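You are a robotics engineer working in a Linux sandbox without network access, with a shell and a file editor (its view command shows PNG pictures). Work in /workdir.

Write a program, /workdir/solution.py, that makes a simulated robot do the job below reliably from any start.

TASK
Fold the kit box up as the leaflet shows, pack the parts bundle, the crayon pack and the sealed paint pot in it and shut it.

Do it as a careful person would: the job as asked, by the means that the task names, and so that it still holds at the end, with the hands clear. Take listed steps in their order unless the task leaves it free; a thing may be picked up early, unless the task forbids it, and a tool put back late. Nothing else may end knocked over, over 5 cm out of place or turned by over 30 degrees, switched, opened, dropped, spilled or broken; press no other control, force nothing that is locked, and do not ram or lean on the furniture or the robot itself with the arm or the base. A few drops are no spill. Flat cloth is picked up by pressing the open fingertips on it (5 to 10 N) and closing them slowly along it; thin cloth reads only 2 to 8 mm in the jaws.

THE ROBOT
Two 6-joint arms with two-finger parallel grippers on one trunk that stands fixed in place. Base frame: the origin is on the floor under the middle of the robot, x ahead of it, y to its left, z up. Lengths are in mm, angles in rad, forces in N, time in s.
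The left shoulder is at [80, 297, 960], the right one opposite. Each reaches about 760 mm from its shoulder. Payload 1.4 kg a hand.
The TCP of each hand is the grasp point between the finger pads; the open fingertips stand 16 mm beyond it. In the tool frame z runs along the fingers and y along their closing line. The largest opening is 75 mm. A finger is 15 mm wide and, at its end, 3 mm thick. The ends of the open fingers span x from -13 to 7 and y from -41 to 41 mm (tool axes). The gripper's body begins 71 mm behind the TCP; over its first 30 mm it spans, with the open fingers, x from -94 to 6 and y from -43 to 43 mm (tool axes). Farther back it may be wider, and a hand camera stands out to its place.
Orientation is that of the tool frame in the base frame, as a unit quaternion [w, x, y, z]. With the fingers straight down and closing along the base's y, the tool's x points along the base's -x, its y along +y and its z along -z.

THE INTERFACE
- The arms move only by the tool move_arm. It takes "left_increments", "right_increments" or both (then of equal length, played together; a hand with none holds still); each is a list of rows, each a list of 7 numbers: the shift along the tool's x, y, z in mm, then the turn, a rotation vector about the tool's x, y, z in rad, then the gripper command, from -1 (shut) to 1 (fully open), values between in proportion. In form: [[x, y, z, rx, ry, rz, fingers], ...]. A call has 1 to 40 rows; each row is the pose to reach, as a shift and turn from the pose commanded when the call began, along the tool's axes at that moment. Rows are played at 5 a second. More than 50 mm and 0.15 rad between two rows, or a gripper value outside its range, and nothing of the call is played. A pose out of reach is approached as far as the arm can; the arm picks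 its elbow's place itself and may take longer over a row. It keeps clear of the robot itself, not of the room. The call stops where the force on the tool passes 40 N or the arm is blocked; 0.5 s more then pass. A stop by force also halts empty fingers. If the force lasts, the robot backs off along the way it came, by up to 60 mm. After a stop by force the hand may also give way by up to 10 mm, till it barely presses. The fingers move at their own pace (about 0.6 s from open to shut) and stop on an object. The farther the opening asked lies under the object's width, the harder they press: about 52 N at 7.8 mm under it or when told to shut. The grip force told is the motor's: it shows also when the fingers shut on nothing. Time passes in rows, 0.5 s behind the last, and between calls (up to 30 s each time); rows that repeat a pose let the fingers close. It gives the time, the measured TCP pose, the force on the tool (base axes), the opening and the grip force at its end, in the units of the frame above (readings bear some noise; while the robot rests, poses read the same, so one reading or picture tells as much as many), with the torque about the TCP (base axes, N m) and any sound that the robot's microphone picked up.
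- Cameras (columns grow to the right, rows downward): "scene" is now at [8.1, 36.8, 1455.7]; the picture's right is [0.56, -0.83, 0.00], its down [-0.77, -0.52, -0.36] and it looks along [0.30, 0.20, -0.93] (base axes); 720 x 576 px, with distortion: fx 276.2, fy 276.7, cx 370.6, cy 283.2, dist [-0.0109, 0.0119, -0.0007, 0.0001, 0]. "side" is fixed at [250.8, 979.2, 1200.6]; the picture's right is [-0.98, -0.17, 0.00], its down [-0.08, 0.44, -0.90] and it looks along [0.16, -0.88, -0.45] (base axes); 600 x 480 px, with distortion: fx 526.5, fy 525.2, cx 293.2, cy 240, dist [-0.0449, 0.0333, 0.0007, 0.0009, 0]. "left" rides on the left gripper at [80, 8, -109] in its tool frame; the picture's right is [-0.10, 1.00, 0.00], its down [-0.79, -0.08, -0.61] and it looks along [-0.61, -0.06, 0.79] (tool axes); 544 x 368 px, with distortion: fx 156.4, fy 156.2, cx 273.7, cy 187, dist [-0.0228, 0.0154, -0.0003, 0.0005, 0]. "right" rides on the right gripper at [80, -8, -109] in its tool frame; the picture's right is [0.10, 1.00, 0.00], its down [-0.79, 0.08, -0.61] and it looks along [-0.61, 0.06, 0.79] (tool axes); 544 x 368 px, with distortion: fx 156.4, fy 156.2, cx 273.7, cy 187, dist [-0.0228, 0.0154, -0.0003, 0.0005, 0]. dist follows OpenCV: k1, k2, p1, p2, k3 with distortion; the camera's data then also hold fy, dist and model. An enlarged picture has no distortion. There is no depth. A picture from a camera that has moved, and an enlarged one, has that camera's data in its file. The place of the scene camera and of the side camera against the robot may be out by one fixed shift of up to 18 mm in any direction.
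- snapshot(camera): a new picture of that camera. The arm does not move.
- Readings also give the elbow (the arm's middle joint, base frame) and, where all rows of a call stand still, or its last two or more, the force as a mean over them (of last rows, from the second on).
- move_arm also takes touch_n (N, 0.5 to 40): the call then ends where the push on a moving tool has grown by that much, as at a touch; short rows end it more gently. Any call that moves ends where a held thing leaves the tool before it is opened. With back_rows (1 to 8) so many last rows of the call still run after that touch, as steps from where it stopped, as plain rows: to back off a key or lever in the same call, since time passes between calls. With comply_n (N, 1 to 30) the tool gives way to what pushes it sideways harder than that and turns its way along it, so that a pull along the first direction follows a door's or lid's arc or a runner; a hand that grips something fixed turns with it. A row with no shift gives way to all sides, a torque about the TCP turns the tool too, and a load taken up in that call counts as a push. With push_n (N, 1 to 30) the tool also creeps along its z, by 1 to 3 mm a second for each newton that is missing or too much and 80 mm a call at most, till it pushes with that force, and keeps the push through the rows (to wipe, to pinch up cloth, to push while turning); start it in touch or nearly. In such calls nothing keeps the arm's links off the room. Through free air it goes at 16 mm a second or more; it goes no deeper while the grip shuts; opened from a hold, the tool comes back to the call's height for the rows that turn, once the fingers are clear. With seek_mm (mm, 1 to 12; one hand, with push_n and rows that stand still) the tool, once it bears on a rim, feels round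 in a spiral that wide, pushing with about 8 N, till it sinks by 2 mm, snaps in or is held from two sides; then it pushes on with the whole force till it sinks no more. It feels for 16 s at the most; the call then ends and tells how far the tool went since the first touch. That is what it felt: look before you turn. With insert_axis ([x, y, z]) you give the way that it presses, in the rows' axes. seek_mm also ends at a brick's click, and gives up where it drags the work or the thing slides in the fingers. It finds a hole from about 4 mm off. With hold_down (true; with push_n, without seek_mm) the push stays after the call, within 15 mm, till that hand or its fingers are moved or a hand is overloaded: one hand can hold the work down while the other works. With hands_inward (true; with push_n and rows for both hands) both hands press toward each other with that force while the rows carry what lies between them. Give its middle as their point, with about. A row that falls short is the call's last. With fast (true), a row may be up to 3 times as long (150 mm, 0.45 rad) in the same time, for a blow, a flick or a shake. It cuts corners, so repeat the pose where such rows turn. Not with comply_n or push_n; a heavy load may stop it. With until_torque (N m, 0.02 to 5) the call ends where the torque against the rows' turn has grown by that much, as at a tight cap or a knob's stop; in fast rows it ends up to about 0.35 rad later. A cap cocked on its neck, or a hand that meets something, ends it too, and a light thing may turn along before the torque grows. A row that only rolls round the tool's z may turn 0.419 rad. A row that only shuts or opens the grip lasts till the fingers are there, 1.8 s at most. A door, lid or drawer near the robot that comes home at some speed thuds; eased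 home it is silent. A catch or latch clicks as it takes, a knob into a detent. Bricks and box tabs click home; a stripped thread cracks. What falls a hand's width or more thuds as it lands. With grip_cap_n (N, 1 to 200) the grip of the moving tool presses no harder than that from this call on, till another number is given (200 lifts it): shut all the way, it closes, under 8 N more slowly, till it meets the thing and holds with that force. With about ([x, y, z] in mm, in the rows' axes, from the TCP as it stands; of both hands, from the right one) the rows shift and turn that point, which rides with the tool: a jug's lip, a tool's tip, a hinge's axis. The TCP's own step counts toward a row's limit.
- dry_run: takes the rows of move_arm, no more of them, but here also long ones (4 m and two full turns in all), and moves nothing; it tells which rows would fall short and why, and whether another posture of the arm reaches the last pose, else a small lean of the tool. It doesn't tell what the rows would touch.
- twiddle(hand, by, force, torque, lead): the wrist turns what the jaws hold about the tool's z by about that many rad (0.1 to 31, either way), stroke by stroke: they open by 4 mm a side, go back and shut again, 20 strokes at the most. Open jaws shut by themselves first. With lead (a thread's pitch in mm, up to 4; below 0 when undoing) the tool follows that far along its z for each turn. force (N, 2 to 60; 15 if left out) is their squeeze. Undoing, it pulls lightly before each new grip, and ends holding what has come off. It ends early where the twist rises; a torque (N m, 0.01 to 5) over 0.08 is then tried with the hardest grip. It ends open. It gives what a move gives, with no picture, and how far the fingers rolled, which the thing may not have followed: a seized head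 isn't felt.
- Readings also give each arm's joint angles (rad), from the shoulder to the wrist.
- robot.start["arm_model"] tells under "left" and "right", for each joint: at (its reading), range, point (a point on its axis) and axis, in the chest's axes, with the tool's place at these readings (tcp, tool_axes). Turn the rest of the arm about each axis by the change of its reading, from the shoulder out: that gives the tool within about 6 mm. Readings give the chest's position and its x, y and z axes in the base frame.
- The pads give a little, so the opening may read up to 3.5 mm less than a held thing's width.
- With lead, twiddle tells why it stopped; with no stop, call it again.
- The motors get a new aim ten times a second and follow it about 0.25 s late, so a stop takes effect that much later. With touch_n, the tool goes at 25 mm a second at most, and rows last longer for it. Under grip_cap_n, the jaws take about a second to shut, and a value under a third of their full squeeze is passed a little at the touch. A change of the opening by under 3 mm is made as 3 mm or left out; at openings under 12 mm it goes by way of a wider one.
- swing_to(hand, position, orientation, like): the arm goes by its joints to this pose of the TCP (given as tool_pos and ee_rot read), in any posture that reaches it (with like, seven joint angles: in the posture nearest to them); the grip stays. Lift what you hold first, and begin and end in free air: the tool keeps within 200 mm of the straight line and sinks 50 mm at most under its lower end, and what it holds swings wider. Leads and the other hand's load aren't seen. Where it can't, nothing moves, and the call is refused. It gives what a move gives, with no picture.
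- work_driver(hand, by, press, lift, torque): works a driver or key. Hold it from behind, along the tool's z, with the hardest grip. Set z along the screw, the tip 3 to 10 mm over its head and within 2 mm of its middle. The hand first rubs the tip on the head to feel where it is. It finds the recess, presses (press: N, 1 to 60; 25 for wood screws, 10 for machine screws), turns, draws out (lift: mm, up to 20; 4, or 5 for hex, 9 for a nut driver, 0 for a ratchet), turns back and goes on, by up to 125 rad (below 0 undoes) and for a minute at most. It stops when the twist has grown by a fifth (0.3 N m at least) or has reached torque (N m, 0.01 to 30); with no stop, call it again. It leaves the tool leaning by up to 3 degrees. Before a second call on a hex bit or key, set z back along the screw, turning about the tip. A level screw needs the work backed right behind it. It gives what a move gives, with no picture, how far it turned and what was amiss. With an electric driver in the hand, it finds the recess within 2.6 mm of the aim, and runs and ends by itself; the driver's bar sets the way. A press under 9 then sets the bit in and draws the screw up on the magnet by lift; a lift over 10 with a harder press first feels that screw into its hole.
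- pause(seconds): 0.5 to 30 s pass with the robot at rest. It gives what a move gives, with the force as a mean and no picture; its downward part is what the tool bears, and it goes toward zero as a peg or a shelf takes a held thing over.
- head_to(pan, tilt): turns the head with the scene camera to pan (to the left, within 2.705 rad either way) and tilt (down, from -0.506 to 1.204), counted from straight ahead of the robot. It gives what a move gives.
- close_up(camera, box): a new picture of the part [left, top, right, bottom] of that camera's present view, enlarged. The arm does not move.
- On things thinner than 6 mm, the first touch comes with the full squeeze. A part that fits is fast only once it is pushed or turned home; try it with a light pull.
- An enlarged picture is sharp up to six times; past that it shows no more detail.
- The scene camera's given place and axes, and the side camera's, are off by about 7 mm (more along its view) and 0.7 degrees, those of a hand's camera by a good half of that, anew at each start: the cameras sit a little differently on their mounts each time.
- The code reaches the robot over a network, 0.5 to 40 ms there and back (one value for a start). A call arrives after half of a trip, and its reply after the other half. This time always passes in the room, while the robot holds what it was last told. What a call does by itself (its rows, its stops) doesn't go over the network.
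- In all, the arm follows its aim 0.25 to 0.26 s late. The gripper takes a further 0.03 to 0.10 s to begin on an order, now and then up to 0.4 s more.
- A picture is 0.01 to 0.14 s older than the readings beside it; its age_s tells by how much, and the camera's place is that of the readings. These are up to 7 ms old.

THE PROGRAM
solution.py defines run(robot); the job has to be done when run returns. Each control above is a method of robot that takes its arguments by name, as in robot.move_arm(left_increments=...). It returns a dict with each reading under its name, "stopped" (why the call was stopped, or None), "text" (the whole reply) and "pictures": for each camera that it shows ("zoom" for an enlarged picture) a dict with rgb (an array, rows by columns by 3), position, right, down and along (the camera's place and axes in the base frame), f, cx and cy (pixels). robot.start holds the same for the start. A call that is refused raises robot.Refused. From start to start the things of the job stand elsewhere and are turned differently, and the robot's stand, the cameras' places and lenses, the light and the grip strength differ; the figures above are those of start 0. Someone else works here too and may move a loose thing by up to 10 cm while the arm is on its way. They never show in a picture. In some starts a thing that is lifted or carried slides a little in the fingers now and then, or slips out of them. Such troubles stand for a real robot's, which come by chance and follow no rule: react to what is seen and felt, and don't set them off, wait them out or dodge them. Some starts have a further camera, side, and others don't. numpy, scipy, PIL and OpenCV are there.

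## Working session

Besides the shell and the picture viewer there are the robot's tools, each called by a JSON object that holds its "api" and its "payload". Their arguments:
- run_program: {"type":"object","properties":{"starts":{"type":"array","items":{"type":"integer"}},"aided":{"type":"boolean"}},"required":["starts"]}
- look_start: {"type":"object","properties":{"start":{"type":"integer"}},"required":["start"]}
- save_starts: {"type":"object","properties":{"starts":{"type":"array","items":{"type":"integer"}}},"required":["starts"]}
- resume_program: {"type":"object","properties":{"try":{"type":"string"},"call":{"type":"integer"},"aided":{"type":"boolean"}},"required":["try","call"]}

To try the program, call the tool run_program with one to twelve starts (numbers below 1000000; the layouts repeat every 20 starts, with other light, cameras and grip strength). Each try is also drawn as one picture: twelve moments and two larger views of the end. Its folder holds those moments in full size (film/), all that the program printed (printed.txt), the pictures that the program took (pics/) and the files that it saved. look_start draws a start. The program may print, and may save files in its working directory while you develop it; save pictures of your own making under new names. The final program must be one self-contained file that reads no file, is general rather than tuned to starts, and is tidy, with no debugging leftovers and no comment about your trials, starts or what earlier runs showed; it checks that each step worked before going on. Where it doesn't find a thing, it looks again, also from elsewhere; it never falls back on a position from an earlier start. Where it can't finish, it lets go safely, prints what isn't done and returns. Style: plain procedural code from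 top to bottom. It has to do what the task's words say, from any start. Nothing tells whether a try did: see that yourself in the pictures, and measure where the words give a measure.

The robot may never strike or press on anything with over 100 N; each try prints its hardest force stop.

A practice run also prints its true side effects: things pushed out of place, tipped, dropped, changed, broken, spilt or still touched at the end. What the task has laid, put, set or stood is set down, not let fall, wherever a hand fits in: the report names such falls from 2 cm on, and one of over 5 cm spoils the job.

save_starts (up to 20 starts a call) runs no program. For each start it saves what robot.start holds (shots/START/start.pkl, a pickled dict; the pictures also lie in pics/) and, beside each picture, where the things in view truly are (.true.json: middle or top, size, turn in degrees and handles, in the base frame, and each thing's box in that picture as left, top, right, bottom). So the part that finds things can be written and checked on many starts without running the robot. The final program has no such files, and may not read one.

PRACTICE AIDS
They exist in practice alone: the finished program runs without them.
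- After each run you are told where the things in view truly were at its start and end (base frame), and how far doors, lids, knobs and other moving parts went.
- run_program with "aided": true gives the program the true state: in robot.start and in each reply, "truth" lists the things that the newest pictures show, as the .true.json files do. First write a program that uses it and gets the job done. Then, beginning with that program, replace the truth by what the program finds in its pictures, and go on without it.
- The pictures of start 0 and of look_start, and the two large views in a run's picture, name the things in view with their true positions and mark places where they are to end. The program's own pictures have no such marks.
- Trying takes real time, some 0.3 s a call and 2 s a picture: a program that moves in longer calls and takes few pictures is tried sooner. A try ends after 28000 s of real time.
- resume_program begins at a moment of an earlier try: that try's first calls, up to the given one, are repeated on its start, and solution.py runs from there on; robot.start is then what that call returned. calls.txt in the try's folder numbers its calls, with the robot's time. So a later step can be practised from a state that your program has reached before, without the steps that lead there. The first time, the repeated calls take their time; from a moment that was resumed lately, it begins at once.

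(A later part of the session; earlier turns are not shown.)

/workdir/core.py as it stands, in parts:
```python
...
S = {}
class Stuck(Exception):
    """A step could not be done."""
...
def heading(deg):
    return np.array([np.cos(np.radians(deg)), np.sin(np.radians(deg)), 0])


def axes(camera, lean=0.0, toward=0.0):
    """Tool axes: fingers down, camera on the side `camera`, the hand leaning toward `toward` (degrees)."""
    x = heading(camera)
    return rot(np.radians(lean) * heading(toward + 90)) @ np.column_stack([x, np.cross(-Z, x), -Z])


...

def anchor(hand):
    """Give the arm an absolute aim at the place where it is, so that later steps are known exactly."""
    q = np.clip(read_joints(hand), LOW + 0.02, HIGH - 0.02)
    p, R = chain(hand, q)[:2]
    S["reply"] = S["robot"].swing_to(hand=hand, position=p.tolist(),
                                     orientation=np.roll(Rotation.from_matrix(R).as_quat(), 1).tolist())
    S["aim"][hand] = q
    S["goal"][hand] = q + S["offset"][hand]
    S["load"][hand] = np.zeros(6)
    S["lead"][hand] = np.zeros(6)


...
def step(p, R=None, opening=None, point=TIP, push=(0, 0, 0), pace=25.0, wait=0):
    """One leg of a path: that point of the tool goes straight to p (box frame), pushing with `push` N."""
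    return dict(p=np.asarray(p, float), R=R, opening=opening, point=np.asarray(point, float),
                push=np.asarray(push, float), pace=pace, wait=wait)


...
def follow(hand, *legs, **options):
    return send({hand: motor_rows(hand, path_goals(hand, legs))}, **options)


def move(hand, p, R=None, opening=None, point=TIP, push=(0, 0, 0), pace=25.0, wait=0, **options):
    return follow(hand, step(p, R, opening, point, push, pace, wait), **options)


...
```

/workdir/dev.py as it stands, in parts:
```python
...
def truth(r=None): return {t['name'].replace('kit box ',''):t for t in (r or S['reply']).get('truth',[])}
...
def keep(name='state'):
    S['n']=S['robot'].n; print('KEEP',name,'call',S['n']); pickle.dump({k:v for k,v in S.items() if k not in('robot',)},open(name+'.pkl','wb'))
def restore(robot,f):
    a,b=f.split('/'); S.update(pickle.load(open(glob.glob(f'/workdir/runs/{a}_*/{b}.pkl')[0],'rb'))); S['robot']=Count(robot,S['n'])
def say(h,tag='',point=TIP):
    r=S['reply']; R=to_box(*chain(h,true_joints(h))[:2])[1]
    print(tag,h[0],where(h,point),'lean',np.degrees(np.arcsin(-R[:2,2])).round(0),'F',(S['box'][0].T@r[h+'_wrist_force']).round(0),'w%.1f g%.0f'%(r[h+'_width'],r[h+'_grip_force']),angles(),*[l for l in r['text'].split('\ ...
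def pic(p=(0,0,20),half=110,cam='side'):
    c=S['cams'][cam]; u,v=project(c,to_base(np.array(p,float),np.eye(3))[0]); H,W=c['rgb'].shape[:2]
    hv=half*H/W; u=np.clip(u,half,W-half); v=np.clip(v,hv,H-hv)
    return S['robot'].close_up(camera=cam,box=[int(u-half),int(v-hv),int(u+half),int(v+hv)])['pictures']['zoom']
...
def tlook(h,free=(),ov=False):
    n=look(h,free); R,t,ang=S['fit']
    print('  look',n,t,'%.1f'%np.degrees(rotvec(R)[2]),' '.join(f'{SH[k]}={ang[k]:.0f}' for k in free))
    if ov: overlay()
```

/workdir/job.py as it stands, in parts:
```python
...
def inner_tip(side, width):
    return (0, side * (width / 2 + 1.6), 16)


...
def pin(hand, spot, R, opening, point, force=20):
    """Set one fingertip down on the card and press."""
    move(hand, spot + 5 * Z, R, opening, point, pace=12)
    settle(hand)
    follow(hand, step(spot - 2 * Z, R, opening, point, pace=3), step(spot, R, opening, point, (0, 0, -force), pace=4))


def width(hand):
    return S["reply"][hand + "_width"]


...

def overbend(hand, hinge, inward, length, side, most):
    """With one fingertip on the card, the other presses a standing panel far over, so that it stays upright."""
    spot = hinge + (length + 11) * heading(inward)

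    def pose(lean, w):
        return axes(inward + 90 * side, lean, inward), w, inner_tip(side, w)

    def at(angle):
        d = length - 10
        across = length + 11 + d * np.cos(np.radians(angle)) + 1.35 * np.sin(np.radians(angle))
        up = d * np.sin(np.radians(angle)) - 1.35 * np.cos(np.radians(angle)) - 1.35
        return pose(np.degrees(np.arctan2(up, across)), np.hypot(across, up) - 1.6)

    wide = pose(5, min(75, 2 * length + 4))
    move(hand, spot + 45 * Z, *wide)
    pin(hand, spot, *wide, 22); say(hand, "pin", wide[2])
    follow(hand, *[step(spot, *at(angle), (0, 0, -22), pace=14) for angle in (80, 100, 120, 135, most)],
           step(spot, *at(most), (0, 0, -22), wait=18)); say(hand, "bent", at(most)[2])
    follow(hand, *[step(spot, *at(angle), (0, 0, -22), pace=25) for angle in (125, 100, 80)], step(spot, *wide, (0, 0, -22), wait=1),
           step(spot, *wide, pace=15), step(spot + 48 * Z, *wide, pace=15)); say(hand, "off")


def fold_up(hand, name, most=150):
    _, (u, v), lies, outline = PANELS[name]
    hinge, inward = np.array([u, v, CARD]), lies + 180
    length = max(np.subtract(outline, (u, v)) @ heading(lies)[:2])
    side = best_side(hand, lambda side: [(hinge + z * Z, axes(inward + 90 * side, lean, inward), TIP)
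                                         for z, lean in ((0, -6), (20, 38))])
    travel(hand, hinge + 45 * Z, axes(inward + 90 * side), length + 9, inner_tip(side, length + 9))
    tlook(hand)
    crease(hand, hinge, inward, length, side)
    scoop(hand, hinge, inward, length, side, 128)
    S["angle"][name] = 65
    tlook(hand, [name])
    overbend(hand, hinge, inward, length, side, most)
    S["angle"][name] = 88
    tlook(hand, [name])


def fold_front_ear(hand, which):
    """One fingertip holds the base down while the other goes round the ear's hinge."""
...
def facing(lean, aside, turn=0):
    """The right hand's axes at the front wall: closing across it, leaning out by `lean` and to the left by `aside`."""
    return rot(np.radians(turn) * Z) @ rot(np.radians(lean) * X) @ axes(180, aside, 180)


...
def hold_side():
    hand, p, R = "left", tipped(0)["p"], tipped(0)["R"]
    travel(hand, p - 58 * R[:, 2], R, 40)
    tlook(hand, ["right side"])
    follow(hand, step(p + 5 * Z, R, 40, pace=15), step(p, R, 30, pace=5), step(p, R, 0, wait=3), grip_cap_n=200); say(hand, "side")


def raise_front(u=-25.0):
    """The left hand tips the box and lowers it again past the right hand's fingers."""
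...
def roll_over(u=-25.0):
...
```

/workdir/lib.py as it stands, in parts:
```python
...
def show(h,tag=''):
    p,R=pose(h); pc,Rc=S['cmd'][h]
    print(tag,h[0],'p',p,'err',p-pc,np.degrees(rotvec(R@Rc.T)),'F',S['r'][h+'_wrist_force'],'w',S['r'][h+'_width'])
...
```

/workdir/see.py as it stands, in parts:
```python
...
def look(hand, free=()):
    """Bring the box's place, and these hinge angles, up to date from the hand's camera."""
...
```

{"api": "resume_program", "payload": {"try": "022_start18", "call": 24, "aided": true}}

```text
start 18: the program ran to its end; ended at 193 s after 105 calls; force stops 1, the hardest at 40 N; side effects: kit box right side is still touched; picture: runs/048_start18/film.png
truly, at the start (base frame, mm): kit box middle [376.0, 122.0, 741.0], turned 35.0 degrees; parts bundle middle [658.0, -39.0, 755.0], turned -37.0 degrees; kit box inside top [375.0, 123.0, 743.0], turned 35.0 degrees; crayon pack middle [610.0, -103.0, 755.0], turned -37.0 degrees; sealed paint pot middle [563.0, -168.0, 759.0], turned -37.0 degrees; kit box left side middle [284.0, 57.0, 741.0], turned to 0.0 degrees (shut 90.0, open 0.0); kit box left front ear middle [342.0, -25.0, 741.0], turned to 0.0 degrees (shut 90.0, open 0.0); kit box back wall middle [319.0, 204.0, 741.0], turned to -0.0 degrees (shut 90.0, open 0.0); kit box left back ear middle [227.0, 139.0, 741.0], turned to 0.0 degrees (shut 90.0, open 0.0); kit box front wall middle [434.0, 40.0, 741.0], turned to -0.0 degrees (shut 90.0, open 0.0); kit box wall top middle [446.0, 22.0, 741.0], turned to 0.0 degrees (shut 90.0, open 0.0); kit box right side middle [468.0, 187.0, 741.0], turned to 0.0 degrees (shut 90.0, open 0.0); kit box inner wall middle [459.0, 4.0, 741.0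], turned to 0.0 degrees (shut 90.0, open 0.0); kit box lid middle [264.0, 282.0, 741.0], turned to 0.0 degrees (shut 90.0, open 0.0); kit box right back ear middle [411.0, 268.0, 741.0], turned to 0.0 degrees (shut 90.0, open 0.0); kit box left lid wing middle [178.0, 225.0, 741.0], turned to 0.0 degrees (shut 90.0, open 0.0)
truly, at the end (base frame, mm): kit box middle [411.0, 150.0, 741.0], turned 31.0 degrees; parts bundle middle [658.0, -39.0, 755.0], turned -37.0 degrees; kit box inside top [410.0, 152.0, 743.0], turned 31.0 degrees; crayon pack middle [610.0, -103.0, 755.0], turned -37.0 degrees; sealed paint pot middle [563.0, -168.0, 759.0], turned -37.0 degrees; kit box right back ear middle [456.0, 293.0, 742.0], turned to 0.9 degrees (shut 90.0, open 0.0); kit box right side middle [508.0, 208.0, 741.0], turned to -0.0 degrees (shut 90.0, open 0.0); kit box front wall middle [462.0, 64.0, 742.0], turned to 0.3 degrees (shut 90.0, open 0.0); kit box wall top middle [473.0, 45.0, 742.0], turned to -0.0 degrees (shut 90.0, open 0.0); kit box left front ear middle [383.0, 20.0, 763.0], turned to 32.9 degrees (shut 90.0, open 0.0); kit box inner wall middle [484.0, 27.0, 742.0], turned to -0.0 degrees (shut 90.0, open 0.0); kit box back wall middle [359.0, 236.0, 742.0], turned to 0.1 degrees (shut 90.0, open 0.0); kit box left side middle [323.0, 98.0, 758.0], turned to 64.9 degrees (shut 90.0, open 0.0); kit box right lid wing middle [398.0, 373.0, 742.0], turned to 0.2 degrees (shut 90.0, open 0.0); kit box right front ear middle [559.0, 121.0, 742.0], turned to 0.4 degrees (shut 90.0, open 0.0); box leaflet middle [618.0, 322.0, 873.0], turned -56.0 degrees
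truly, parts that move: kit box left side turns from 90 (shut) to 0 (open) degrees: 0 at the start, 0 to 125.9 on the way, 64.9 at the end; kit box left front ear turns from 90 (shut) to 0 (open) degrees: 0 at the start, 0 to 39.7 on the way, 32.9 at the end; kit box back wall turns from 90 (shut) to 0 (open) degrees: -0 at the start, -0 to 0.2 on the way, 0.1 at the end; kit box left back ear turns from 90 (shut) to 0 (open) degrees: 0 at the start, 0 to 0.1 on the way, 0.1 at the end; kit box front wall turns from 90 (shut) to 0 (open) degrees: -0 at the start, -0 to 0.6 on the way, 0.3 at the end; kit box wall top turns from 90 (shut) to 0 (open) degrees: 0 at the start, 0 to 0 on the way, -0 at the end; kit box right side turns from 90 (shut) to 0 (open) degrees: 0 at the start, -0.2 to 0.3 on the way, -0 at the end; kit box inner wall turns from 90 (shut) to 0 (open) degrees: 0 at the start, 0 to 0 on the way, -0 at the end
  3.] w44.1 g0 
14 l [115.6  -0.6  10.2] lean [ 6. -0.] F [-1.  2. -2.] w14.1 g0  box 390,144,742 39 t0
pinch l [95.   2.  27.6] lean [4. 0.] F [ 3. -4. -1.] w0.0 g45 
over l [78.8  0.4 20.8] lean [-38.  -0.] F [-1. -1.  2.] w0.0 g45 
off l [94.  -1.3 61.7] lean [-2.  0.] F [-1.  0. -2.] w39.9 g0 
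  look 41 [-9.5  5.7  0. ] -0.8 RS=56
pin l [45.1 -1.2 -0.1] lean [-5.  0.] F [ 0.  1. 18.] w74.9 g0  box 390,144,741 39 t0
bent l [44.4 -2.1  0.4] lean [-27.   0.] F [-1.  3. 19.] w26.2 g0  box 392,145,741 39 t0
off l [86.1  0.1 54.4] lean [-5.  0.] F [-3.  3. -2.] w74.5 g0  box 391,145,741 39 t0
  look 46 [ 1.9 -4.9  0.1] 0.2 RS=64
KEEP sides call 88
  look 70 [-8.6 -3.4  0. ] -0.3 LS=103
pin l [-41.5 -66.9   2. ] lean [7. 1.] F [ 1.  1. 14.] w74.5 g0 
sweep l [-38.2 -66.5   2.6] lean [5. 4.] F [ 0. -4. 12.] w65.4 g0  box 391,144,741 39 t0
sweep l [-40.4 -68.7   2.5] lean [5. 5.] F [ 0. -5. 11.] w39.9 g0 LS=71 LFE=40 box 390,142,741 39 t0
   ! stopped in row 7 (left hand): the held thing left the tool; the commanded pose is now the measured one []
sweep l [-44.7 -72.5   5.5] lean [8. 3.] F [ 2. -4. -0.] w31.5 g0 LS=67 LFE=35 box 405,149,742 32 t0
off l [-55.8 -80.3  57.2] lean [6. 5.] F [-1. -1. -2.] w39.5 g0 LS=65 LFE=33 box 408,150,741 30 t0
  look 25 [26.3 -4.8 -0.1] -3.4 LS=103 LFE=80
  look 23 [-3.3  0.  -0. ] -5.2 RS=64
pin l [ 38.2 -64.3   0.7] lean [-7.  1.] F [-0. -4. 15.] w72.6 g0 
sweep l [ 34.5 -66.3   1.1] lean [-5.  4.] F [ 0. -1. 13.] w65.4 g0 
sweep l [ 35.2 -66.5   1.7] lean [-4.  5.] F [ 2. -6. 14.] w39.1 g0  box 410,150,741 30 t0
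sweep l [ 39.9 -66.6   0.6] lean [-7. -0.] F [ 0. -4. 14.] w35.0 g0  box 411,150,741 31 t0
off l [ 55.6 -81.3  57.3] lean [-5.  5.] F [ 2. -4. -4.] w39.9 g0 
  look 33 [-5.3 -4.6  0. ] -5.4 RS=64 RFE=80
KEEP ears call 113
  look 74 [24.3 11.  -0.1] 0.7 RS=73
side l [95.7 54.3  9.1] lean [17. 22.] F [-1.  1.  1.] w0.0 g44  box 411,150,742 31 t0
tipped l [94.2 68.1 43.8] lean [17. 51.] F [ 1. -1.  1.] w0.0 g45 
beside r [ -26.3 -125.2  106.1] lean [-15. -10.] F [-9. -2. -1.] w0.0 g41 
KEEP tipped call 123
lower r [ -24.4 -108.5  104.1] lean [-16. -12.] F [-2. -1.  1.] w0.0 g41 
lower r [ -23.1 -101.6   97.3] lean [-16. -12.] F [-1. -1.  2.] w0.0 g41 
lower r [-26.9 -91.5  77.5] lean [-15. -10.] F [-6. -1. -1.] w0.0 g41 
lower r [-20.5 -79.2  60.6] lean [-17.  -8.] F [-1. -1.  1.] w0.0 g41 
down l [101.6  48.    2.8] lean [16. 23.] F [-2.  1.  5.] w0.0 g45  box 411,150,741 31 t0
KEEP raised call 129
KEEP state call 129
```

```bash
cd /workdir; head -n -18 runs/048_start18/printed.txt | cut -c1-150
```

```text
  look 103 [-0.6 -2.2  0.6] -0.2 
pin l [-91.1  -3.2   2.2] lean [-3.  1.] F [ 1.  1. 24.] w46.0 g0  box 376,122,741 35 t0
squeeze l [-91.2  -2.8   2.5] lean [-3.  1.] F [-1. -1. 24.] w39.1 g17  box 376,121,741 35 t0
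24 l [-89.9  -1.8   0.5] lean [23.  0.] F [-4.  3. 30.] w36.5 g14 LS=29
36 l [-92.8  -1.   -0.6] lean [36. -0.] F [-4.  4. 28.] w33.4 g23 LS=40
up l [-88.8  -4.9  24.2] lean [36.  1.] F [ 2. -3. -3.] w30.4 g0 LS=15 box 376,122,741 35 t0
down l [-133.5   -1.8    2.5] lean [-6.  0.] F [-1. -0.  7.] w44.5 g0 
14 l [-114.6   -3.3   14.1] lean [-6.  1.] F [ 0.  0. -0.] w15.6 g10 LS=31 box 378,123,742 35 t0
pinch l [-92.9  -2.7  32.4] lean [-5.  1.] F [-1.  2. -1.] w1.9 g58 LS=83 box 379,123,742 35 t0
over l [-76.6  -1.   25.1] lean [37.  0.] F [-2.  4.  2.] w1.9 g58 LS=126 box 378,122,742 35 t0
off l [-92.1  -1.7  62.5] lean [2. 0.] F [-0. -0. -3.] w39.9 g0 LS=65 box 377,122,742 35 t0
  look 97 [ 3.7 -3.3  0.1] 0.5 LS=57
pin l [-46.5   0.2   2. ] lean [5. 0.] F [-1. -1. 19.] w74.9 g0  box 377,122,741 35 t0
   ! stopped in row 7 (left hand): the force on the tool passed its limit at 40 N (the readings are from after the stop); the commanded pose is now th
bent l [-65.3   3.4  10.5] lean [24. -1.] F [ 2. -5. -1.] w50.2 g0 LS=67 box 388,135,741 37 t0
off l [-85.3  -1.5  54.3] lean [5. 0.] F [-1. -1. -3.] w74.9 g0 LS=65 box 394,146,741 40 t0
  look 95 [ 3.4 10.4 -0. ] 4.0 LS=99
  look 33 [9.6 3.5 0. ] 0.7 
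pin l [88.2  1.2  0. ] lean [ 3. -1.] F [-2. -1. 25.] w45.6 g0 
squeeze l [100.9  -0.1  -2.1] lean [ 0. -0.] F [-1. -0. 23.] w30.4 g3  box 394,145,741 39 t0
24 l [95.5  0.7 -1.8] lean [-24.   0.] F [ 4. -1. 22.] w28.9 g0 
36 l [93.1  0.9 -3. ] lean [-36.   0.] F [ 4.  2. 25.] w28.5 g0 
up l [92.2  1.4 20.7] lean [-37.  -1.] F [ 1. -1. -1.] w30.0 g0  box 391,145,741 39 t0
down l [133.1  -2.9   2.5] lean [6. 1.] F [ 3. -5.  3.] w44.1 g0 
14 l [115.6  -0.6  10.2] lean [ 6. -0.] F [-1.  2. -2.] w14.1 g0  box 390,144,742 39 t0
pinch l [95.   2.  27.6] lean [4. 0.] F [ 3. -4. -1.] w0.0 g45 
over l [78.8  0.4 20.8] lean [-38.  -0.] F [-1. -1.  2.] w0.0 g45 
off l [94.  -1.3 61.7] lean [-2.  0.] F [-1.  0. -2.] w39.9 g0 
  look 41 [-9.5  5.7  0. ] -0.8 RS=56
pin l [45.1 -1.2 -0.1] lean [-5.  0.] F [ 0.  1. 18.] w74.9 g0  box 390,144,741 39 t0
bent l [44.4 -2.1  0.4] lean [-27.   0.] F [-1.  3. 19.] w26.2 g0  box 392,145,741 39 t0
off l [86.1  0.1 54.4] lean [-5.  0.] F [-3.  3. -2.] w74.5 g0  box 391,145,741 39 t0
  look 46 [ 1.9 -4.9  0.1] 0.2 RS=64
KEEP sides call 88
  look 70 [-8.6 -3.4  0. ] -0.3 LS=103
pin l [-41.5 -66.9   2. ] lean [7. 1.] F [ 1.  1. 14.] w74.5 g0 
sweep l [-38.2 -66.5   2.6] lean [5. 4.] F [ 0. -4. 12.] w65.4 g0  box 391,144,741 39 t0
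sweep l [-40.4 -68.7   2.5] lean [5. 5.] F [ 0. -5. 11.] w39.9 g0 LS=71 LFE=40 box 390,142,741 39 t0
   ! stopped in row 7 (left hand): the held thing left the tool; the commanded pose is now the measured one []
sweep l [-44.7 -72.5   5.5] lean [8. 3.] F [ 2. -4. -0.] w31.5 g0 LS=67 LFE=35 box 405,149,742 32 t0
off l [-55.8 -80.3  57.2] lean [6. 5.] F [-1. -1. -2.] w39.5 g0 LS=65 LFE=33 box 408,150,741 30 t0
  look 25 [26.3 -4.8 -0.1] -3.4 LS=103 LFE=80
  look 23 [-3.3  0.  -0. ] -5.2 RS=64
pin l [ 38.2 -64.3   0.7] lean [-7.  1.] F [-0. -4. 15.] w72.6 g0 
```

```bash
cd /workdir; python3 - <<'E'
s=open('job.py').read()
a=s.index('    pin(hand, spot, *wide, 22)'); b=s.index('def fold_up')
s=s[:a]+'''    down = (0, 0, -17)
    pin(hand, spot, *wide, 17); say(hand, "pin", wide[2])
    poses = [pose(*x) for x in np.linspace((5, wide[1]), bent(80), 6)[1:]] + [pose(*bent(a)) for a in np.linspace(80, most, 9)[1:]]
    for k in (0, 5, 9):
        follow(hand, *[step(spot, *x, down, pace=16) for x in poses[k:{0: 5, 5: 9, 9: 13}[k]]]); say(hand, "bend", inner_tip(side, width(hand)))
    follow(hand, step(spot, *poses[-1], down, wait=15)); say(hand, "bent", poses[-1][2])
    follow(hand, *[step(spot, *x, down) for x in poses[-3::-2]], step(spot, *wide, pace=15), step(spot + 48 * Z, *wide, pace=15)); say(hand, "off")


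'''+s[b:]
s=s.replace("    def at(angle):\n        d = length - 10","    def bent(angle):\n        d = length - 10").replace("return pose(np.degrees(np.arctan2(up, across)), np.hypot(across, up) - 1.6)","return np.degrees(np.arctan2(up, across)), np.hypot(across, up) - 1.6")
open('job.py','w').write(s)
s=open('core.py').read()
s=s.replace('''                anchor(hand)
            return False''','''                anchor(hand)
            if "left the tool" not in str(reply["stopped"]):
                raise Stuck(reply["stopped"] or "out of reach")
            return False''')
open('core.py','w').write(s)
s=open('dev.py').read()
s=s.replace('''    n=look(h,free); R,t,ang=S['fit']''','''    tr=truth(); full={k.replace('lid wing','wing').replace('lid flap','flap'):v['now'] for k,v in tr.items() if 'now' in v}
    S.setdefault('ta',{}).update(full); prior=dict(S['angle']); S['angle']=dict(S['ta']); box=S['box']
    n=look(h,free); R,t,ang=S['fit']
    pickle.dump(dict(cam=S['cam'],prior=prior,free=free,true=dict(S['ta']),fit=(R,t),box=box,hand=h,tb=tr.get('kit box')),open(f"look{S['robot'].n:03d}.pkl",'wb'))''')
open('dev.py','w').write(s)
E
```

```text
(no output)
```

{"api": "resume_program", "payload": {"try": "022_start18", "call": 24, "aided": true}}

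```text
start 18: the program ran to its end; ended at 221 s after 131 calls; force stops 0; side effects: kit box front is still touched; kit box inner is still touched; kit box right side is still touched; picture: runs/049_start18/film.png
truly, at the start (base frame, mm): kit box middle [376.0, 122.0, 741.0], turned 35.0 degrees; parts bundle middle [658.0, -39.0, 755.0], turned -37.0 degrees; kit box inside top [375.0, 123.0, 743.0], turned 35.0 degrees; crayon pack middle [610.0, -103.0, 755.0], turned -37.0 degrees; sealed paint pot middle [563.0, -168.0, 759.0], turned -37.0 degrees; kit box left side middle [284.0, 57.0, 741.0], turned to 0.0 degrees (shut 90.0, open 0.0); kit box left front ear middle [342.0, -25.0, 741.0], turned to 0.0 degrees (shut 90.0, open 0.0); kit box back wall middle [319.0, 204.0, 741.0], turned to -0.0 degrees (shut 90.0, open 0.0); kit box left back ear middle [227.0, 139.0, 741.0], turned to 0.0 degrees (shut 90.0, open 0.0); kit box front wall middle [434.0, 40.0, 741.0], turned to -0.0 degrees (shut 90.0, open 0.0); kit box wall top middle [446.0, 22.0, 741.0], turned to 0.0 degrees (shut 90.0, open 0.0); kit box right side middle [468.0, 187.0, 741.0], turned to 0.0 degrees (shut 90.0, open 0.0); kit box inner wall middle [459.0, 4.0, 741.0], turned to 0.0 degrees (shut 90.0, open 0.0); kit box lid middle [264.0, 282.0, 741.0], turned to 0.0 degrees (shut 90.0, open 0.0); kit box right back ear middle [411.0, 268.0, 741.0], turned to 0.0 degrees (shut 90.0, open 0.0); kit box left lid wing middle [178.0, 225.0, 741.0], turned to 0.0 degrees (shut 90.0, open 0.0)
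truly, at the end (base frame, mm): kit box middle [386.0, 118.0, 741.0], turned 34.0 degrees; parts bundle middle [658.0, -39.0, 755.0], turned -37.0 degrees; kit box inside top [385.0, 120.0, 743.0], turned 34.0 degrees; crayon pack middle [610.0, -103.0, 755.0], turned -37.0 degrees; sealed paint pot middle [563.0, -168.0, 759.0], turned -37.0 degrees; kit box wall top middle [430.0, 52.0, 781.0], turned to 33.6 degrees (shut 90.0, open 0.0); kit box inner wall middle [425.0, 60.0, 767.0], turned to 122.6 degrees (shut 90.0, open 0.0); kit box front wall middle [431.0, 51.0, 760.0], turned to 90.1 degrees (shut 90.0, open 0.0); kit box right back ear middle [409.0, 253.0, 760.0], turned to -0.7 degrees (shut 90.0, open 0.0); kit box left front ear middle [369.0, 13.0, 762.0], turned to 89.5 degrees (shut 90.0, open 0.0); kit box right side middle [464.0, 170.0, 760.0], turned to 91.9 degrees (shut 90.0, open 0.0); kit box right front ear middle [488.0, 92.0, 759.0], turned to 89.5 degrees (shut 90.0, open 0.0); kit box back wall middle [330.0, 202.0, 741.0], turned to 0.1 degrees (shut 90.0, open 0.0); kit box left side middle [306.0, 65.0, 760.0], turned to 84.1 degrees (shut 90.0, open 0.0); kit box right lid wing middle [363.0, 340.0, 754.0], turned to 0.8 degrees (shut 90.0, open 0.0); kit box lid middle [278.0, 280.0, 754.0], turned to 8.9 degrees (shut 90.0, open 0.0)
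truly, parts that move: kit box left side turns from 90 (shut) to 0 (open) degrees: 0 at the start, 0 to 136.4 on the way, 84.1 at the end; kit box left front ear turns from 90 (shut) to 0 (open) degrees: 0 at the start, -4.5 to 129.3 on the way, 89.5 at the end; kit box back wall turns from 90 (shut) to 0 (open) degrees: -0 at the start, -0.6 to 3.5 on the way, 0.1 at the end; kit box left back ear turns from 90 (shut) to 0 (open) degrees: 0 at the start, -4.5 to 0.2 on the way, -0.6 at the end; kit box front wall turns from 90 (shut) to 0 (open) degrees: -0 at the start, -0 to 91.8 on the way, 90.1 at the end; kit box wall top turns from 90 (shut) to 0 (open) degrees: 0 at the start, 0 to 41.7 on the way, 33.6 at the end; kit box right side turns from 90 (shut) to 0 (open) degrees: 0 at the start, 0 to 131.9 on the way, 91.9 at the end; kit box inner wall turns from 90 (shut) to 0 (open) degrees: 0 at the start, 0 to 122.6 on the way, 122.6 at the end
9 -105.5   83.9] lean [-11.  -8.] F [-6. -2.  2.] w0.0 g43 LS=74 RS=80 LFE=75 FW=52 BW=0 LID=10 box 383,125,772 31 t11
lower r [-22.4 -90.6  62.4] lean [-11.  -6.] F [ 8. -2.  1.] w0.0 g42 RS=78 LFE=85 RFE=86 FW=79 box 386,118,754 33 t5
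down l [98.4 48.7  8.8] lean [16. 23.] F [-4.  6.  9.] w2.3 g58 WT=7 box 386,119,751 33 t5
KEEP raised call 131
upright l [95.  47.8 11.2] lean [-1. 23.] F [5. 1. 7.] w2.3 g58 RS=92 RFE=89 FW=82 WT=5 IW=5 box 387,118,745 34 t2
over [-0. -3. -3.] r [-24.7 -79.8  74.7] lean [-10.  -0.] F [ 7. -1. -2.] w39.9 g0 LFE=91 FW=91 box 386,118,745 34 t2
over [-0. -3. -2.] r [-24.9 -80.   73.9] lean [-10.  -1.] F [ 5. -0. -1.] w39.9 g0 
over [ 2. -1.  3.] r [-27.  -70.1  66.7] lean [-10.  -1.] F [-4. -5.  3.] w39.5 g0 LFE=93 RFE=96 WT=13 IW=11 box 386,118,742 34 t1
over [ 2. -1.  3.] r [-27.3 -70.2  67.3] lean [-9. -1.] F [-14.  -5.   2.] w39.5 g0 
over [ 2. -0.  2.] r [-26.7 -71.1  67.6] lean [-9. -1.] F [-9. -4.  2.] w39.5 g0  box 386,118,742 34 t0
over [ 1.  7. -2.] r [-26.5 -68.6  66.1] lean [-9.  0.] F [-3. -5.  4.] w39.5 g0 RFE=104
over [2. 2. 1.] r [-27.  -63.6  63. ] lean [-8.  0.] F [-9. -6.  4.] w39.5 g0 LFE=96 RFE=109 WT=24 IW=12
over [2. 3. 0.] r [-26.6 -57.   55.4] lean [-8.  1.] F [-16.  -5.   6.] w39.5 g0 LFE=101 WT=41 LID=9 box 386,118,741 34 t0
over [ 1.  7. -7.] r [-26.3 -57.3  53.3] lean [-8.  2.] F [-8. -4.  8.] w39.9 g0 IW=16
over [ 1.  3. -1.] r [-26.3 -53.5  46.8] lean [-7.  2.] F [-10.  -5.   8.] w39.9 g0 WT=37 IW=38
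over [2. 3. 2.] r [-26.8 -52.9  44.3] lean [-7.  3.] F [-9. -4.  8.] w39.9 g0 IW=43
KEEP over call 144
die [ 1.  4. -0.] r [-25.7 -58.1  40.4] lean [-7.  1.] F [4. 2. 9.] w36.9 g0 LFE=98 RFE=94 WT=34 IW=59
die [1. 2. 0.] r [-26.1 -55.6  39.6] lean [-7.  1.] F [-3. -1.  9.] w36.9 g0 
die [ 1.  2. -7.] r [-25.6 -55.6  37.2] lean [-7.  1.] F [ 1. -1. 10.] w33.8 g0 LS=76 IW=64
die [ 1.  1. -5.] r [-26.  -55.1  35.4] lean [-7.  1.] F [ 1.  0. 12.] w33.8 g0 WT=33 IW=71
die [  2.  -0. -11.] r [-26.6 -55.6  31.1] lean [-7.  2.] F [ 1. -2. 15.] w26.6 g0 LS=78 LFE=94 RFE=92 IW=81
die [ 0.  1. -8.] r [-25.3 -56.6  28.4] lean [-7.  2.] F [-9. -1. 16.] w27.0 g0 RFE=96 IW=86
die [ -0.   1. -13.] r [-24.8 -58.7  24.5] lean [-7.  2.] F [-14.  -4.  19.] w24.3 g14 LS=80 RFE=98 WT=29 IW=99
die [ -0.   1. -12.] r [-24.9 -59.1  23.1] lean [-7.  2.] F [-9. -3. 19.] w23.6 g10 IW=102
KEEP die call 153
squeeze r [-24.1 -71.6  27.4] lean [-10.  -0.] F [6. 1. 4.] w11.8 g58 LS=84 LFE=90 RFE=90 WT=34 IW=122
KEEP state call 155
```

```bash
cd /workdir; head -n -18 runs/049_start18/printed.txt | cut -c1-150 | tail -n +11
```

```text
off l [-93.7  -1.   62.6] lean [2. 0.] F [ 1. -0. -3.] w39.9 g0 LS=65 box 378,121,742 35 t0
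  look 101 [ 3.4 -3.8  0.3] 0.5 LS=57
pin l [-47.4   0.2   2.3] lean [5. 0.] F [ 1. -1. 14.] w74.9 g0  box 378,121,741 35 t0
bend l [-47.3  -0.2   1.6] lean [25. -0.] F [-4.  5. 17.] w57.8 g0 LS=90 box 378,120,741 35 t0
bend l [-48.7   0.4   0.5] lean [32. -1.] F [-3.  3. 16.] w42.9 g0 LS=114
bend l [-55.3  -0.2   1.9] lean [30.  1.] F [ 2. -6. 10.] w27.4 g3 LS=136 LFE=-3 LBE=-3
bent l [-54.9   0.1   1.8] lean [30.  1.] F [ 2. -3. 12.] w27.0 g3 
off l [-85.6  -1.1  54.5] lean [5. 1.] F [ 1. -1. -3.] w74.9 g0 LS=78 LFE=-1 LBE=-1 box 378,121,741 35 t0
  look 95 [-0.6  1.   0.3] -0.1 LS=71
  look 98 [ 0.3  3.8 -1. ] 0.1 
pin l [88.5 -0.8 -2.1] lean [3. 0.] F [-1.  1. 25.] w46.0 g0 
squeeze l [87.9 -0.9 -1.5] lean [3. 1.] F [-1.  2. 23.] w38.4 g16 
24 l [86.5  0.5 -2. ] lean [-22.   1.] F [ 4. -3. 21.] w34.2 g14 RS=27
36 l [86.   0.3 -2.4] lean [-34.   1.] F [ 3. -1. 26.] w33.4 g22 RS=38
up l [91.9 -0.9 22.6] lean [-37.  -0.] F [ 1.  0. -3.] w29.6 g0 RS=14
down l [131.6  -1.    1.7] lean [6. 0.] F [1. 0. 1.] w44.5 g0 
14 l [115.3  -2.1  14. ] lean [6. 0.] F [ 3. -5. -2.] w14.4 g6 RS=24 box 374,118,743 34 t1
pinch l [94.2 -0.4 32.4] lean [4. 0.] F [ 6. -7. -0.] w2.3 g58 RS=82 box 376,120,742 36 t0
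over l [78.7 -3.3 27.6] lean [-39.   0.] F [0. 1. 5.] w1.9 g58 RS=126 box 385,121,741 35 t0
off l [94.4 -0.1 63.6] lean [-2.  0.] F [-2.  4. -1.] w39.9 g0 RS=65 box 382,121,742 35 t0
  look 100 [ 2.3 -2.   0.3] -0.6 RS=62
pin l [45.  -0.4  0.8] lean [-5. -0.] F [ 2. -1. 14.] w74.9 g0  box 382,121,741 35 t0
bend l [45.7 -1.3  2.3] lean [-24.   1.] F [ 1. -3. 13.] w57.8 g0 RS=85
bend l [47.2 -2.4  2.3] lean [-32.   1.] F [ 3. -1. 14.] w43.3 g0 RS=107 box 381,120,741 35 t0
bend l [51.9 -0.8  1.6] lean [-30.  -0.] F [ 0.  4. 15.] w26.6 g0 RS=132
bent l [51.6 -1.6  1.5] lean [-30.  -0.] F [ 0.  2. 15.] w26.6 g1 
off l [86.8  0.6 57.1] lean [-5.  0.] F [ 2. -5. -3.] w74.9 g0 RS=76
  look 88 [-2.1 -1.3  0.3] 0.0 RS=70
KEEP sides call 87
  look 75 [ 1.3 -4.3  0.1] 0.0 LS=71
pin l [-42.6 -66.5   2.6] lean [7. 1.] F [-0.  5. 14.] w71.8 g0 
sweep l [-40.8 -65.9   2.2] lean [5. 3.] F [ 0. -5. 15.] w65.7 g0 LS=80 LFE=21 box 380,119,741 35 t0
sweep l [-41.9 -67.    2.5] lean [5. 4.] F [-1. -5. 13.] w39.5 g0 LS=91 LFE=64
sweep l [-42.8 -68.7   1.4] lean [8. 1.] F [-3.  6. 16.] w35.3 g0 LS=80 LFE=129 box 380,118,741 35 t0
off l [-55.6 -79.2  55.8] lean [5. 4.] F [ 1. -1. -3.] w40.3 g0 LS=76 LFE=73 box 379,119,741 34 t0
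  look 65 [1.5 0.1 0. ] 0.2 LS=67 LFE=76
  look 72 [-1.3  2.2 -0.1] -0.5 RS=73
pin l [ 38.8 -67.9   1.1] lean [-7.  1.] F [-1. -0. 14.] w71.8 g0 
sweep l [ 36.5 -68.9   1.8] lean [-5.  4.] F [ 2. -4. 12.] w65.0 g0 RS=78 RFE=20 box 380,119,741 34 t0
sweep l [ 36.8 -69.8   2. ] lean [-5.  5.] F [ 3. -6. 11.] w39.1 g1 RS=92 RFE=70 box 381,119,741 35 t0
sweep l [ 41.8 -69.2   0.9] lean [-8.  1.] F [-2.  5. 14.] w35.0 g0 RS=75 RFE=142
off l [ 56.6 -80.7  57.5] lean [-5.  5.] F [-1.  3. -2.] w39.9 g0 RFE=80
  look 71 [-1.8 -2.1  0.3] 0.6 RS=69 RFE=81
KEEP ears call 115
  look 70 [ 1.3  4.8 -0.6] -0.0 RS=71
side l [94.8 53.5 10. ] lean [17. 22.] F [1. 1. 2.] w2.3 g58 RS=71 box 382,119,741 35 t0
tipped l [97.8 70.  45.2] lean [16. 51.] F [ 1. -2. -2.] w1.9 g58 BW=4 LID=25 box 374,135,807 36 t31
beside r [ -26.2 -125.4  109.7] lean [-10. -10.] F [-5. -1. -2.] w0.0 g42 
KEEP tipped call 125
lower r [ -24.2 -118.9  113.6] lean [-11. -10.] F [10. -3.  1.] w0.0 g42 RS=82 FW=8 WT=4 IW=3 LID=20 box 377,137,807 30 t26
lower r [ -22.6 -120.5  100. ] lean [-11.  -9.] F [ 6. -4.  2.] w0.0 g42 RS=84 FW=19 WT=9 IW=7 LID=14 box 380,133,794 29 t20
lower r [ -20.9 -105.5   83.9] lean [-11.  -8.] F [-6. -2.  2.] w0.0 g43 LS=74 RS=80 LFE=75 FW=52 BW=0 LID=10 box 383,125,772 31 t11
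lower r [-22.4 -90.6  62.4] lean [-11.  -6.] F [ 8. -2.  1.] w0.0 g42 RS=78 LFE=85 RFE=86 FW=79 box 386,118,754 33 t5
down l [98.4 48.7  8.8] lean [16. 23.] F [-4.  6.  9.] w2.3 g58 WT=7 box 386,119,751 33 t5
KEEP raised call 131
upright l [95.  47.8 11.2] lean [-1. 23.] F [5. 1. 7.] w2.3 g58 RS=92 RFE=89 FW=82 WT=5 IW=5 box 387,118,745 34 t2
over [-0. -3. -3.] r [-24.7 -79.8  74.7] lean [-10.  -0.] F [ 7. -1. -2.] w39.9 g0 LFE=91 FW=91 box 386,118,745 34 t2
over [-0. -3. -2.] r [-24.9 -80.   73.9] lean [-10.  -1.] F [ 5. -0. -1.] w39.9 g0 
over [ 2. -1.  3.] r [-27.  -70.1  66.7] lean [-10.  -1.] F [-4. -5.  3.] w39.5 g0 LFE=93 RFE=96 WT=13 IW=11 box 386,118,742 34 t1
over [ 2. -1.  3.] r [-27.3 -70.2  67.3] lean [-9. -1.] F [-14.  -5.   2.] w39.5 g0 
over [ 2. -0.  2.] r [-26.7 -71.1  67.6] lean [-9. -1.] F [-9. -4.  2.] w39.5 g0  box 386,118,742 34 t0
```

```bash
cd /workdir; python3 - <<'E'
s=open('job.py').read()
a=s.index('def overbend'); b=s.index('def fold_up')
s=s[:a]+'''def overbend(hand, hinge, inward, length, side, most):
    """With one fingertip on the card, the other presses a standing panel far over, so that it stays upright."""
    reach = length + 12
    spot = hinge + reach * heading(inward)

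    def leg(lean, w, force=0, **more):
        return step(spot, axes(inward + 90 * side, lean, inward), w, inner_tip(side, w), (0, 0, -force), **more)

    def bent(angle):
        cos, sin = np.cos(np.radians(angle)), np.sin(np.radians(angle))
        d = (length - 6) * min(1, 0.67 / abs(cos))
        across, up = reach + d * cos + 1.35 * sin, d * sin - 1.35 * cos - 1.35
        return np.degrees(np.arctan2(up, across)), np.hypot(across, up) - 1.6

    wide = leg(5, min(75, 2 * length + 4))
    follow(hand, dict(wide, p=spot + 45 * Z))
    pin(hand, spot, wide["R"], wide["opening"], wide["point"], 18)
    way = [*np.linspace((5, wide["opening"]), bent(80), 5)[1:], *map(bent, np.linspace(80, 132, 7)[1:])]
    follow(hand, *[leg(*x, 18, pace=18) for x in way]); say(hand, "bend", inner_tip(side, width(hand)))
    follow(hand, leg(*bent(142), 24, pace=10), leg(*bent(most + 3), 27, pace=10, wait=15)); say(hand, "bent", inner_tip(side, width(hand)))
    follow(hand, *[leg(*x, 18) for x in way[::-2]], dict(wide, pace=15), dict(wide, p=spot + 48 * Z, pace=15)); say(hand, "off")


'''+s[b:]
s=s.replace("def fold_up(hand, name, most=150)","def fold_up(hand, name, most=152)")
open('job.py','w').write(s)
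E
cat > solution.py <<'E'
import sys; sys.path.insert(0,'/workdir')
from job import *
def run(robot):
    restore(robot,'022/cal')
    fold_up('left','left side'); fold_up('left','right side'); keep('sides')
    if truth()['left side']['now']<85: return
    fold_front_ear('left','left'); fold_front_ear('left','right'); keep('ears')
    hold_side(); raise_front()
    if truth()['front wall']['now']>40: roll_over()
    keep()
E
cat > show.sh <<'E'
#!/bin/bash
# show.sh pattern : lines of the newest run
d=$(ls -d runs/* | tail -1); grep -E "$1" $d/printed.txt | cut -c1-170
E
chmod +x show.sh
```

```text
(no output)
```

{"api": "resume_program", "payload": {"try": "022_start18", "call": 24, "aided": true}}

```text
start 18: the program ran to its end; ended at 145 s after 67 calls; force stops 0; side effects: none; picture: runs/050_start18/film.png
truly, at the start (base frame, mm): kit box middle [376.0, 122.0, 741.0], turned 35.0 degrees; parts bundle middle [658.0, -39.0, 755.0], turned -37.0 degrees; kit box inside top [375.0, 123.0, 743.0], turned 35.0 degrees; crayon pack middle [610.0, -103.0, 755.0], turned -37.0 degrees; sealed paint pot middle [563.0, -168.0, 759.0], turned -37.0 degrees; kit box left side middle [284.0, 57.0, 741.0], turned to 0.0 degrees (shut 90.0, open 0.0); kit box left front ear middle [342.0, -25.0, 741.0], turned to 0.0 degrees (shut 90.0, open 0.0); kit box back wall middle [319.0, 204.0, 741.0], turned to -0.0 degrees (shut 90.0, open 0.0); kit box left back ear middle [227.0, 139.0, 741.0], turned to 0.0 degrees (shut 90.0, open 0.0); kit box front wall middle [434.0, 40.0, 741.0], turned to -0.0 degrees (shut 90.0, open 0.0); kit box wall top middle [446.0, 22.0, 741.0], turned to 0.0 degrees (shut 90.0, open 0.0); kit box right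 side middle [468.0, 187.0, 741.0], turned to 0.0 degrees (shut 90.0, open 0.0); kit box inner wall middle [459.0, 4.0, 741.0], turned to 0.0 degrees (shut 90.0, open 0.0); kit box lid middle [264.0, 282.0, 741.0], turned to 0.0 degrees (shut 90.0, open 0.0); kit box right back ear middle [411.0, 268.0, 741.0], turned to 0.0 degrees (shut 90.0, open 0.0); kit box left lid wing middle [178.0, 225.0, 741.0], turned to 0.0 degrees (shut 90.0, open 0.0)
truly, at the end (base frame, mm): kit box middle [381.0, 121.0, 741.0], turned 35.0 degrees; parts bundle middle [658.0, -39.0, 755.0], turned -37.0 degrees; kit box inside top [380.0, 122.0, 743.0], turned 35.0 degrees; crayon pack middle [610.0, -103.0, 755.0], turned -37.0 degrees; sealed paint pot middle [563.0, -168.0, 759.0], turned -37.0 degrees; kit box right side middle [461.0, 177.0, 760.0], turned to 79.5 degrees (shut 90.0, open 0.0); kit box right back ear middle [404.0, 258.0, 760.0], turned to 0.3 degrees (shut 90.0, open 0.0); kit box right front ear middle [519.0, 94.0, 760.0], turned to 0.3 degrees (shut 90.0, open 0.0); kit box back wall middle [324.0, 203.0, 741.0], turned to 0.0 degrees (shut 90.0, open 0.0); kit box front wall middle [439.0, 39.0, 742.0], turned to 0.4 degrees (shut 90.0, open 0.0); kit box wall top middle [451.0, 21.0, 742.0], turned to -0.0 degrees (shut 90.0, open 0.0); kit box inner wall middle [463.0, 3.0, 742.0], turned to -0.0 degrees (shut 90.0, open 0.0); kit box left side middle [301.0, 65.0, 760.0], turned to 79.7 degrees (shut 90.0, open 0.0); kit box right lid wing middle [353.0, 342.0, 742.0], turned to 0.2 degrees (shut 90.0, open 0.0); kit box left back ear middle [245.0, 147.0, 760.0], turned to 0.5 degrees (shut 90.0, open 0.0); kit box left front ear middle [359.0, -17.0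, 760.0], turned to 0.5 degrees (shut 90.0, open 0.0)
truly, parts that move: kit box left side turns from 90 (shut) to 0 (open) degrees: 0 at the start, 0 to 139.3 on the way, 79.7 at the end; kit box left front ear turns from 90 (shut) to 0 (open) degrees: 0 at the start, -10.9 to 0.6 on the way, 0.5 at the end; kit box back wall turns from 90 (shut) to 0 (open) degrees: -0 at the start, -0.4 to 0.4 on the way, 0 at the end; kit box left back ear turns from 90 (shut) to 0 (open) degrees: 0 at the start, -10.9 to 0.5 on the way, 0.5 at the end; kit box front wall turns from 90 (shut) to 0 (open) degrees: -0 at the start, -0 to 0.7 on the way, 0.4 at the end; kit box wall top turns from 90 (shut) to 0 (open) degrees: 0 at the start, 0 to 0 on the way, -0 at the end; kit box right side turns from 90 (shut) to 0 (open) degrees: 0 at the start, 0 to 138.7 on the way, 79.5 at the end; kit box inner wall turns from 90 (shut) to 0 (open) degrees: 0 at the start, 0 to 0 on the way, -0 at the end
  look 103 [-0.6 -2.2  0.6] -0.2 
pin l [-91.1  -3.2   2.2] lean [-3.  1.] F [ 1.  0. 24.] w46.0 g0  box 376,122,741 35 t0
squeeze l [-90.8  -2.7   2.4] lean [-3.  1.] F [-1. -1. 24.] w39.1 g17  box 376,121,741 35 t0
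24 l [-92.7  -1.2   0.4] lean [24. -0.] F [-3. -0. 28.] w33.8 g10 LS=28
36 l [-93.3  -1.6   0.1] lean [36. -0.] F [-5.  3. 28.] w32.3 g15 LS=39
up l [-89.5  -5.7  22.8] lean [37.  1.] F [ 1. -1. -4.] w30.0 g0 LS=15 box 376,122,741 35 t0
down l [-132.4    3.2    2.6] lean [-6. -0.] F [-2.  5.  5.] w44.1 g0 
14 l [-113.2    1.2   13.9] lean [-7. -0.] F [ 0.  0. -1.] w15.6 g8 LS=32 box 379,123,742 35 t0
pinch l [-91.8   0.1  32.7] lean [-5.  0.] F [-0.  1. -1.] w1.9 g58 LS=82 box 381,122,743 35 t1
over l [-75.9   0.   24.5] lean [37. -0.] F [-3.  4.  2.] w1.9 g58 LS=126 box 381,120,742 35 t0
off l [-91.7  -1.2  62.3] lean [2. 0.] F [ 0.  2. -4.] w39.9 g0 LS=65 box 379,121,742 36 t0
  look 95 [ 3.3 -1.3  0.5] 0.7 LS=59
bend l [-49.9  -0.2   0.3] lean [38. -1.] F [-5.  4. 16.] w35.3 g0 LS=126 box 378,120,741 35 t0
bent l [-54.7  -1.    0.9] lean [22.  1.] F [ 2. -2. 22.] w28.9 g4 LS=139 LFE=-11 LBE=-11
off l [-83.9   0.5  54.2] lean [5. 0.] F [ 1. -1. -5.] w74.9 g0 LS=80 LFE=1 LBE=0 box 378,121,741 36 t0
  look 98 [-0.6 -0.9  0.4] 0.1 LS=74
  look 96 [ 1.3  3.1 -0.8] 0.2 
pin l [90.4  0.2 -2.1] lean [3. 0.] F [-1.  0. 24.] w46.0 g0 
squeeze l [88.5 -1.7 -1.7] lean [3. 1.] F [-1.  2. 23.] w37.6 g17  box 379,122,741 35 t0
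24 l [86.9 -0.4 -1.4] lean [-22.   1.] F [ 4. -3. 24.] w33.8 g22 RS=27
36 l [85.5 -0.2 -2.5] lean [-33.   1.] F [ 3. -2. 25.] w33.4 g22 RS=38
up l [92.5  0.6 22.4] lean [-37.  -0.] F [ 1.  0. -2.] w29.6 g0 RS=14 box 378,121,741 36 t0
down l [132.1  -1.3   1.6] lean [6. 0.] F [1. 1. 2.] w43.7 g0 
14 l [116.   -1.1  13.1] lean [6. 0.] F [-1.  2. -1.] w14.4 g4 RS=24 box 375,120,742 35 t0
pinch l [95.2  0.3 32.7] lean [4. 1.] F [ 4. -5.  0.] w2.3 g58 RS=82 box 376,123,742 36 t0
over l [80.3 -4.2 28.1] lean [-39.   1.] F [-1.  1.  6.] w1.9 g58 RS=126 box 386,123,741 36 t0
off l [94.4  0.1 63.4] lean [-2.  0.] F [ 2. -4. -4.] w39.9 g0 RS=65 box 383,122,742 35 t0
  look 88 [ 2.2 -2.1  0.3] -0.5 RS=59
bend l [46.1 -0.4  1. ] lean [-37.  -0.] F [ 2. -1. 19.] w35.0 g0 RS=124 box 382,122,741 35 t0
bent l [50.4  0.3 -0.7] lean [-21.  -1.] F [-3.  3. 24.] w28.5 g4 RS=139 RFE=-9 RBE=-9
off l [84.4  0.9 55.4] lean [-5.  0.] F [ 0. -0. -3.] w74.9 g0 RS=80 RFE=0 RBE=0 box 381,121,741 35 t0
  look 84 [-1.9 -0.5  0.2] -0.4 RS=74
KEEP sides call 91
```

```bash
cd /workdir; ./show.sh '^(ben|off|KEEP|   !|lower|sweep)'
```

```text
off l [-91.7  -1.2  62.3] lean [2. 0.] F [ 0.  2. -4.] w39.9 g0 LS=65 box 379,121,742 36 t0
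bend l [-49.9  -0.2   0.3] lean [38. -1.] F [-5.  4. 16.] w35.3 g0 LS=126 box 378,120,741 35 t0
bent l [-54.7  -1.    0.9] lean [22.  1.] F [ 2. -2. 22.] w28.9 g4 LS=139 LFE=-11 LBE=-11
off l [-83.9   0.5  54.2] lean [5. 0.] F [ 1. -1. -5.] w74.9 g0 LS=80 LFE=1 LBE=0 box 378,121,741 36 t0
off l [94.4  0.1 63.4] lean [-2.  0.] F [ 2. -4. -4.] w39.9 g0 RS=65 box 383,122,742 35 t0
bend l [46.1 -0.4  1. ] lean [-37.  -0.] F [ 2. -1. 19.] w35.0 g0 RS=124 box 382,122,741 35 t0
bent l [50.4  0.3 -0.7] lean [-21.  -1.] F [-3.  3. 24.] w28.5 g4 RS=139 RFE=-9 RBE=-9
off l [84.4  0.9 55.4] lean [-5.  0.] F [ 0. -0. -3.] w74.9 g0 RS=80 RFE=0 RBE=0 box 381,121,741 35 t0
KEEP sides call 91
```

```bash
cd /workdir; cat > solution.py <<'E'
import sys; sys.path.insert(0,'/workdir')
from job import *
def run(robot):
    restore(robot,'049/state')
    hand,R='right',facing(0,10); c=(6,0,16)
    move(hand,[-25,-78,26],R,24,c,wait=2); say(hand,'open',c)
    move(hand,[-25,-77,10],R,24,c,(0,0,-8),pace=4,wait=2); say(hand,'low',c)
    move(hand,[-25,-78,10],R,0,c,(0,1,-6),wait=4); say(hand,'sq',c); print(S['reply']['text'][-300:])
    pic((0,-80,30),90)
    move(hand,[-25,-78,12],R,16,c,wait=2); move(hand,[-25,-78,60],R,16,c); say(hand,'up',c)
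    move(hand,[-25,-77,52],R,0,c,wait=2); say(hand,'above',c)
    for f in (10,20,30):
        move(hand,[-25,-77,40],R,0,c,(0,1,-f),pace=5,wait=3); say(hand,f'press {f}',c)
    pic((0,-80,30),90)
    move(hand,[-25,-77,60],R,0,c); say(hand,'off',c)
    pic((0,-80,30),90)
E
sed -i "s/if 'sound' in l or 'hear' in l or 'click' in l/if any(w in l for w in ('sound','hear','click','thud','crack'))/" dev.py
```

```text
(no output)
```

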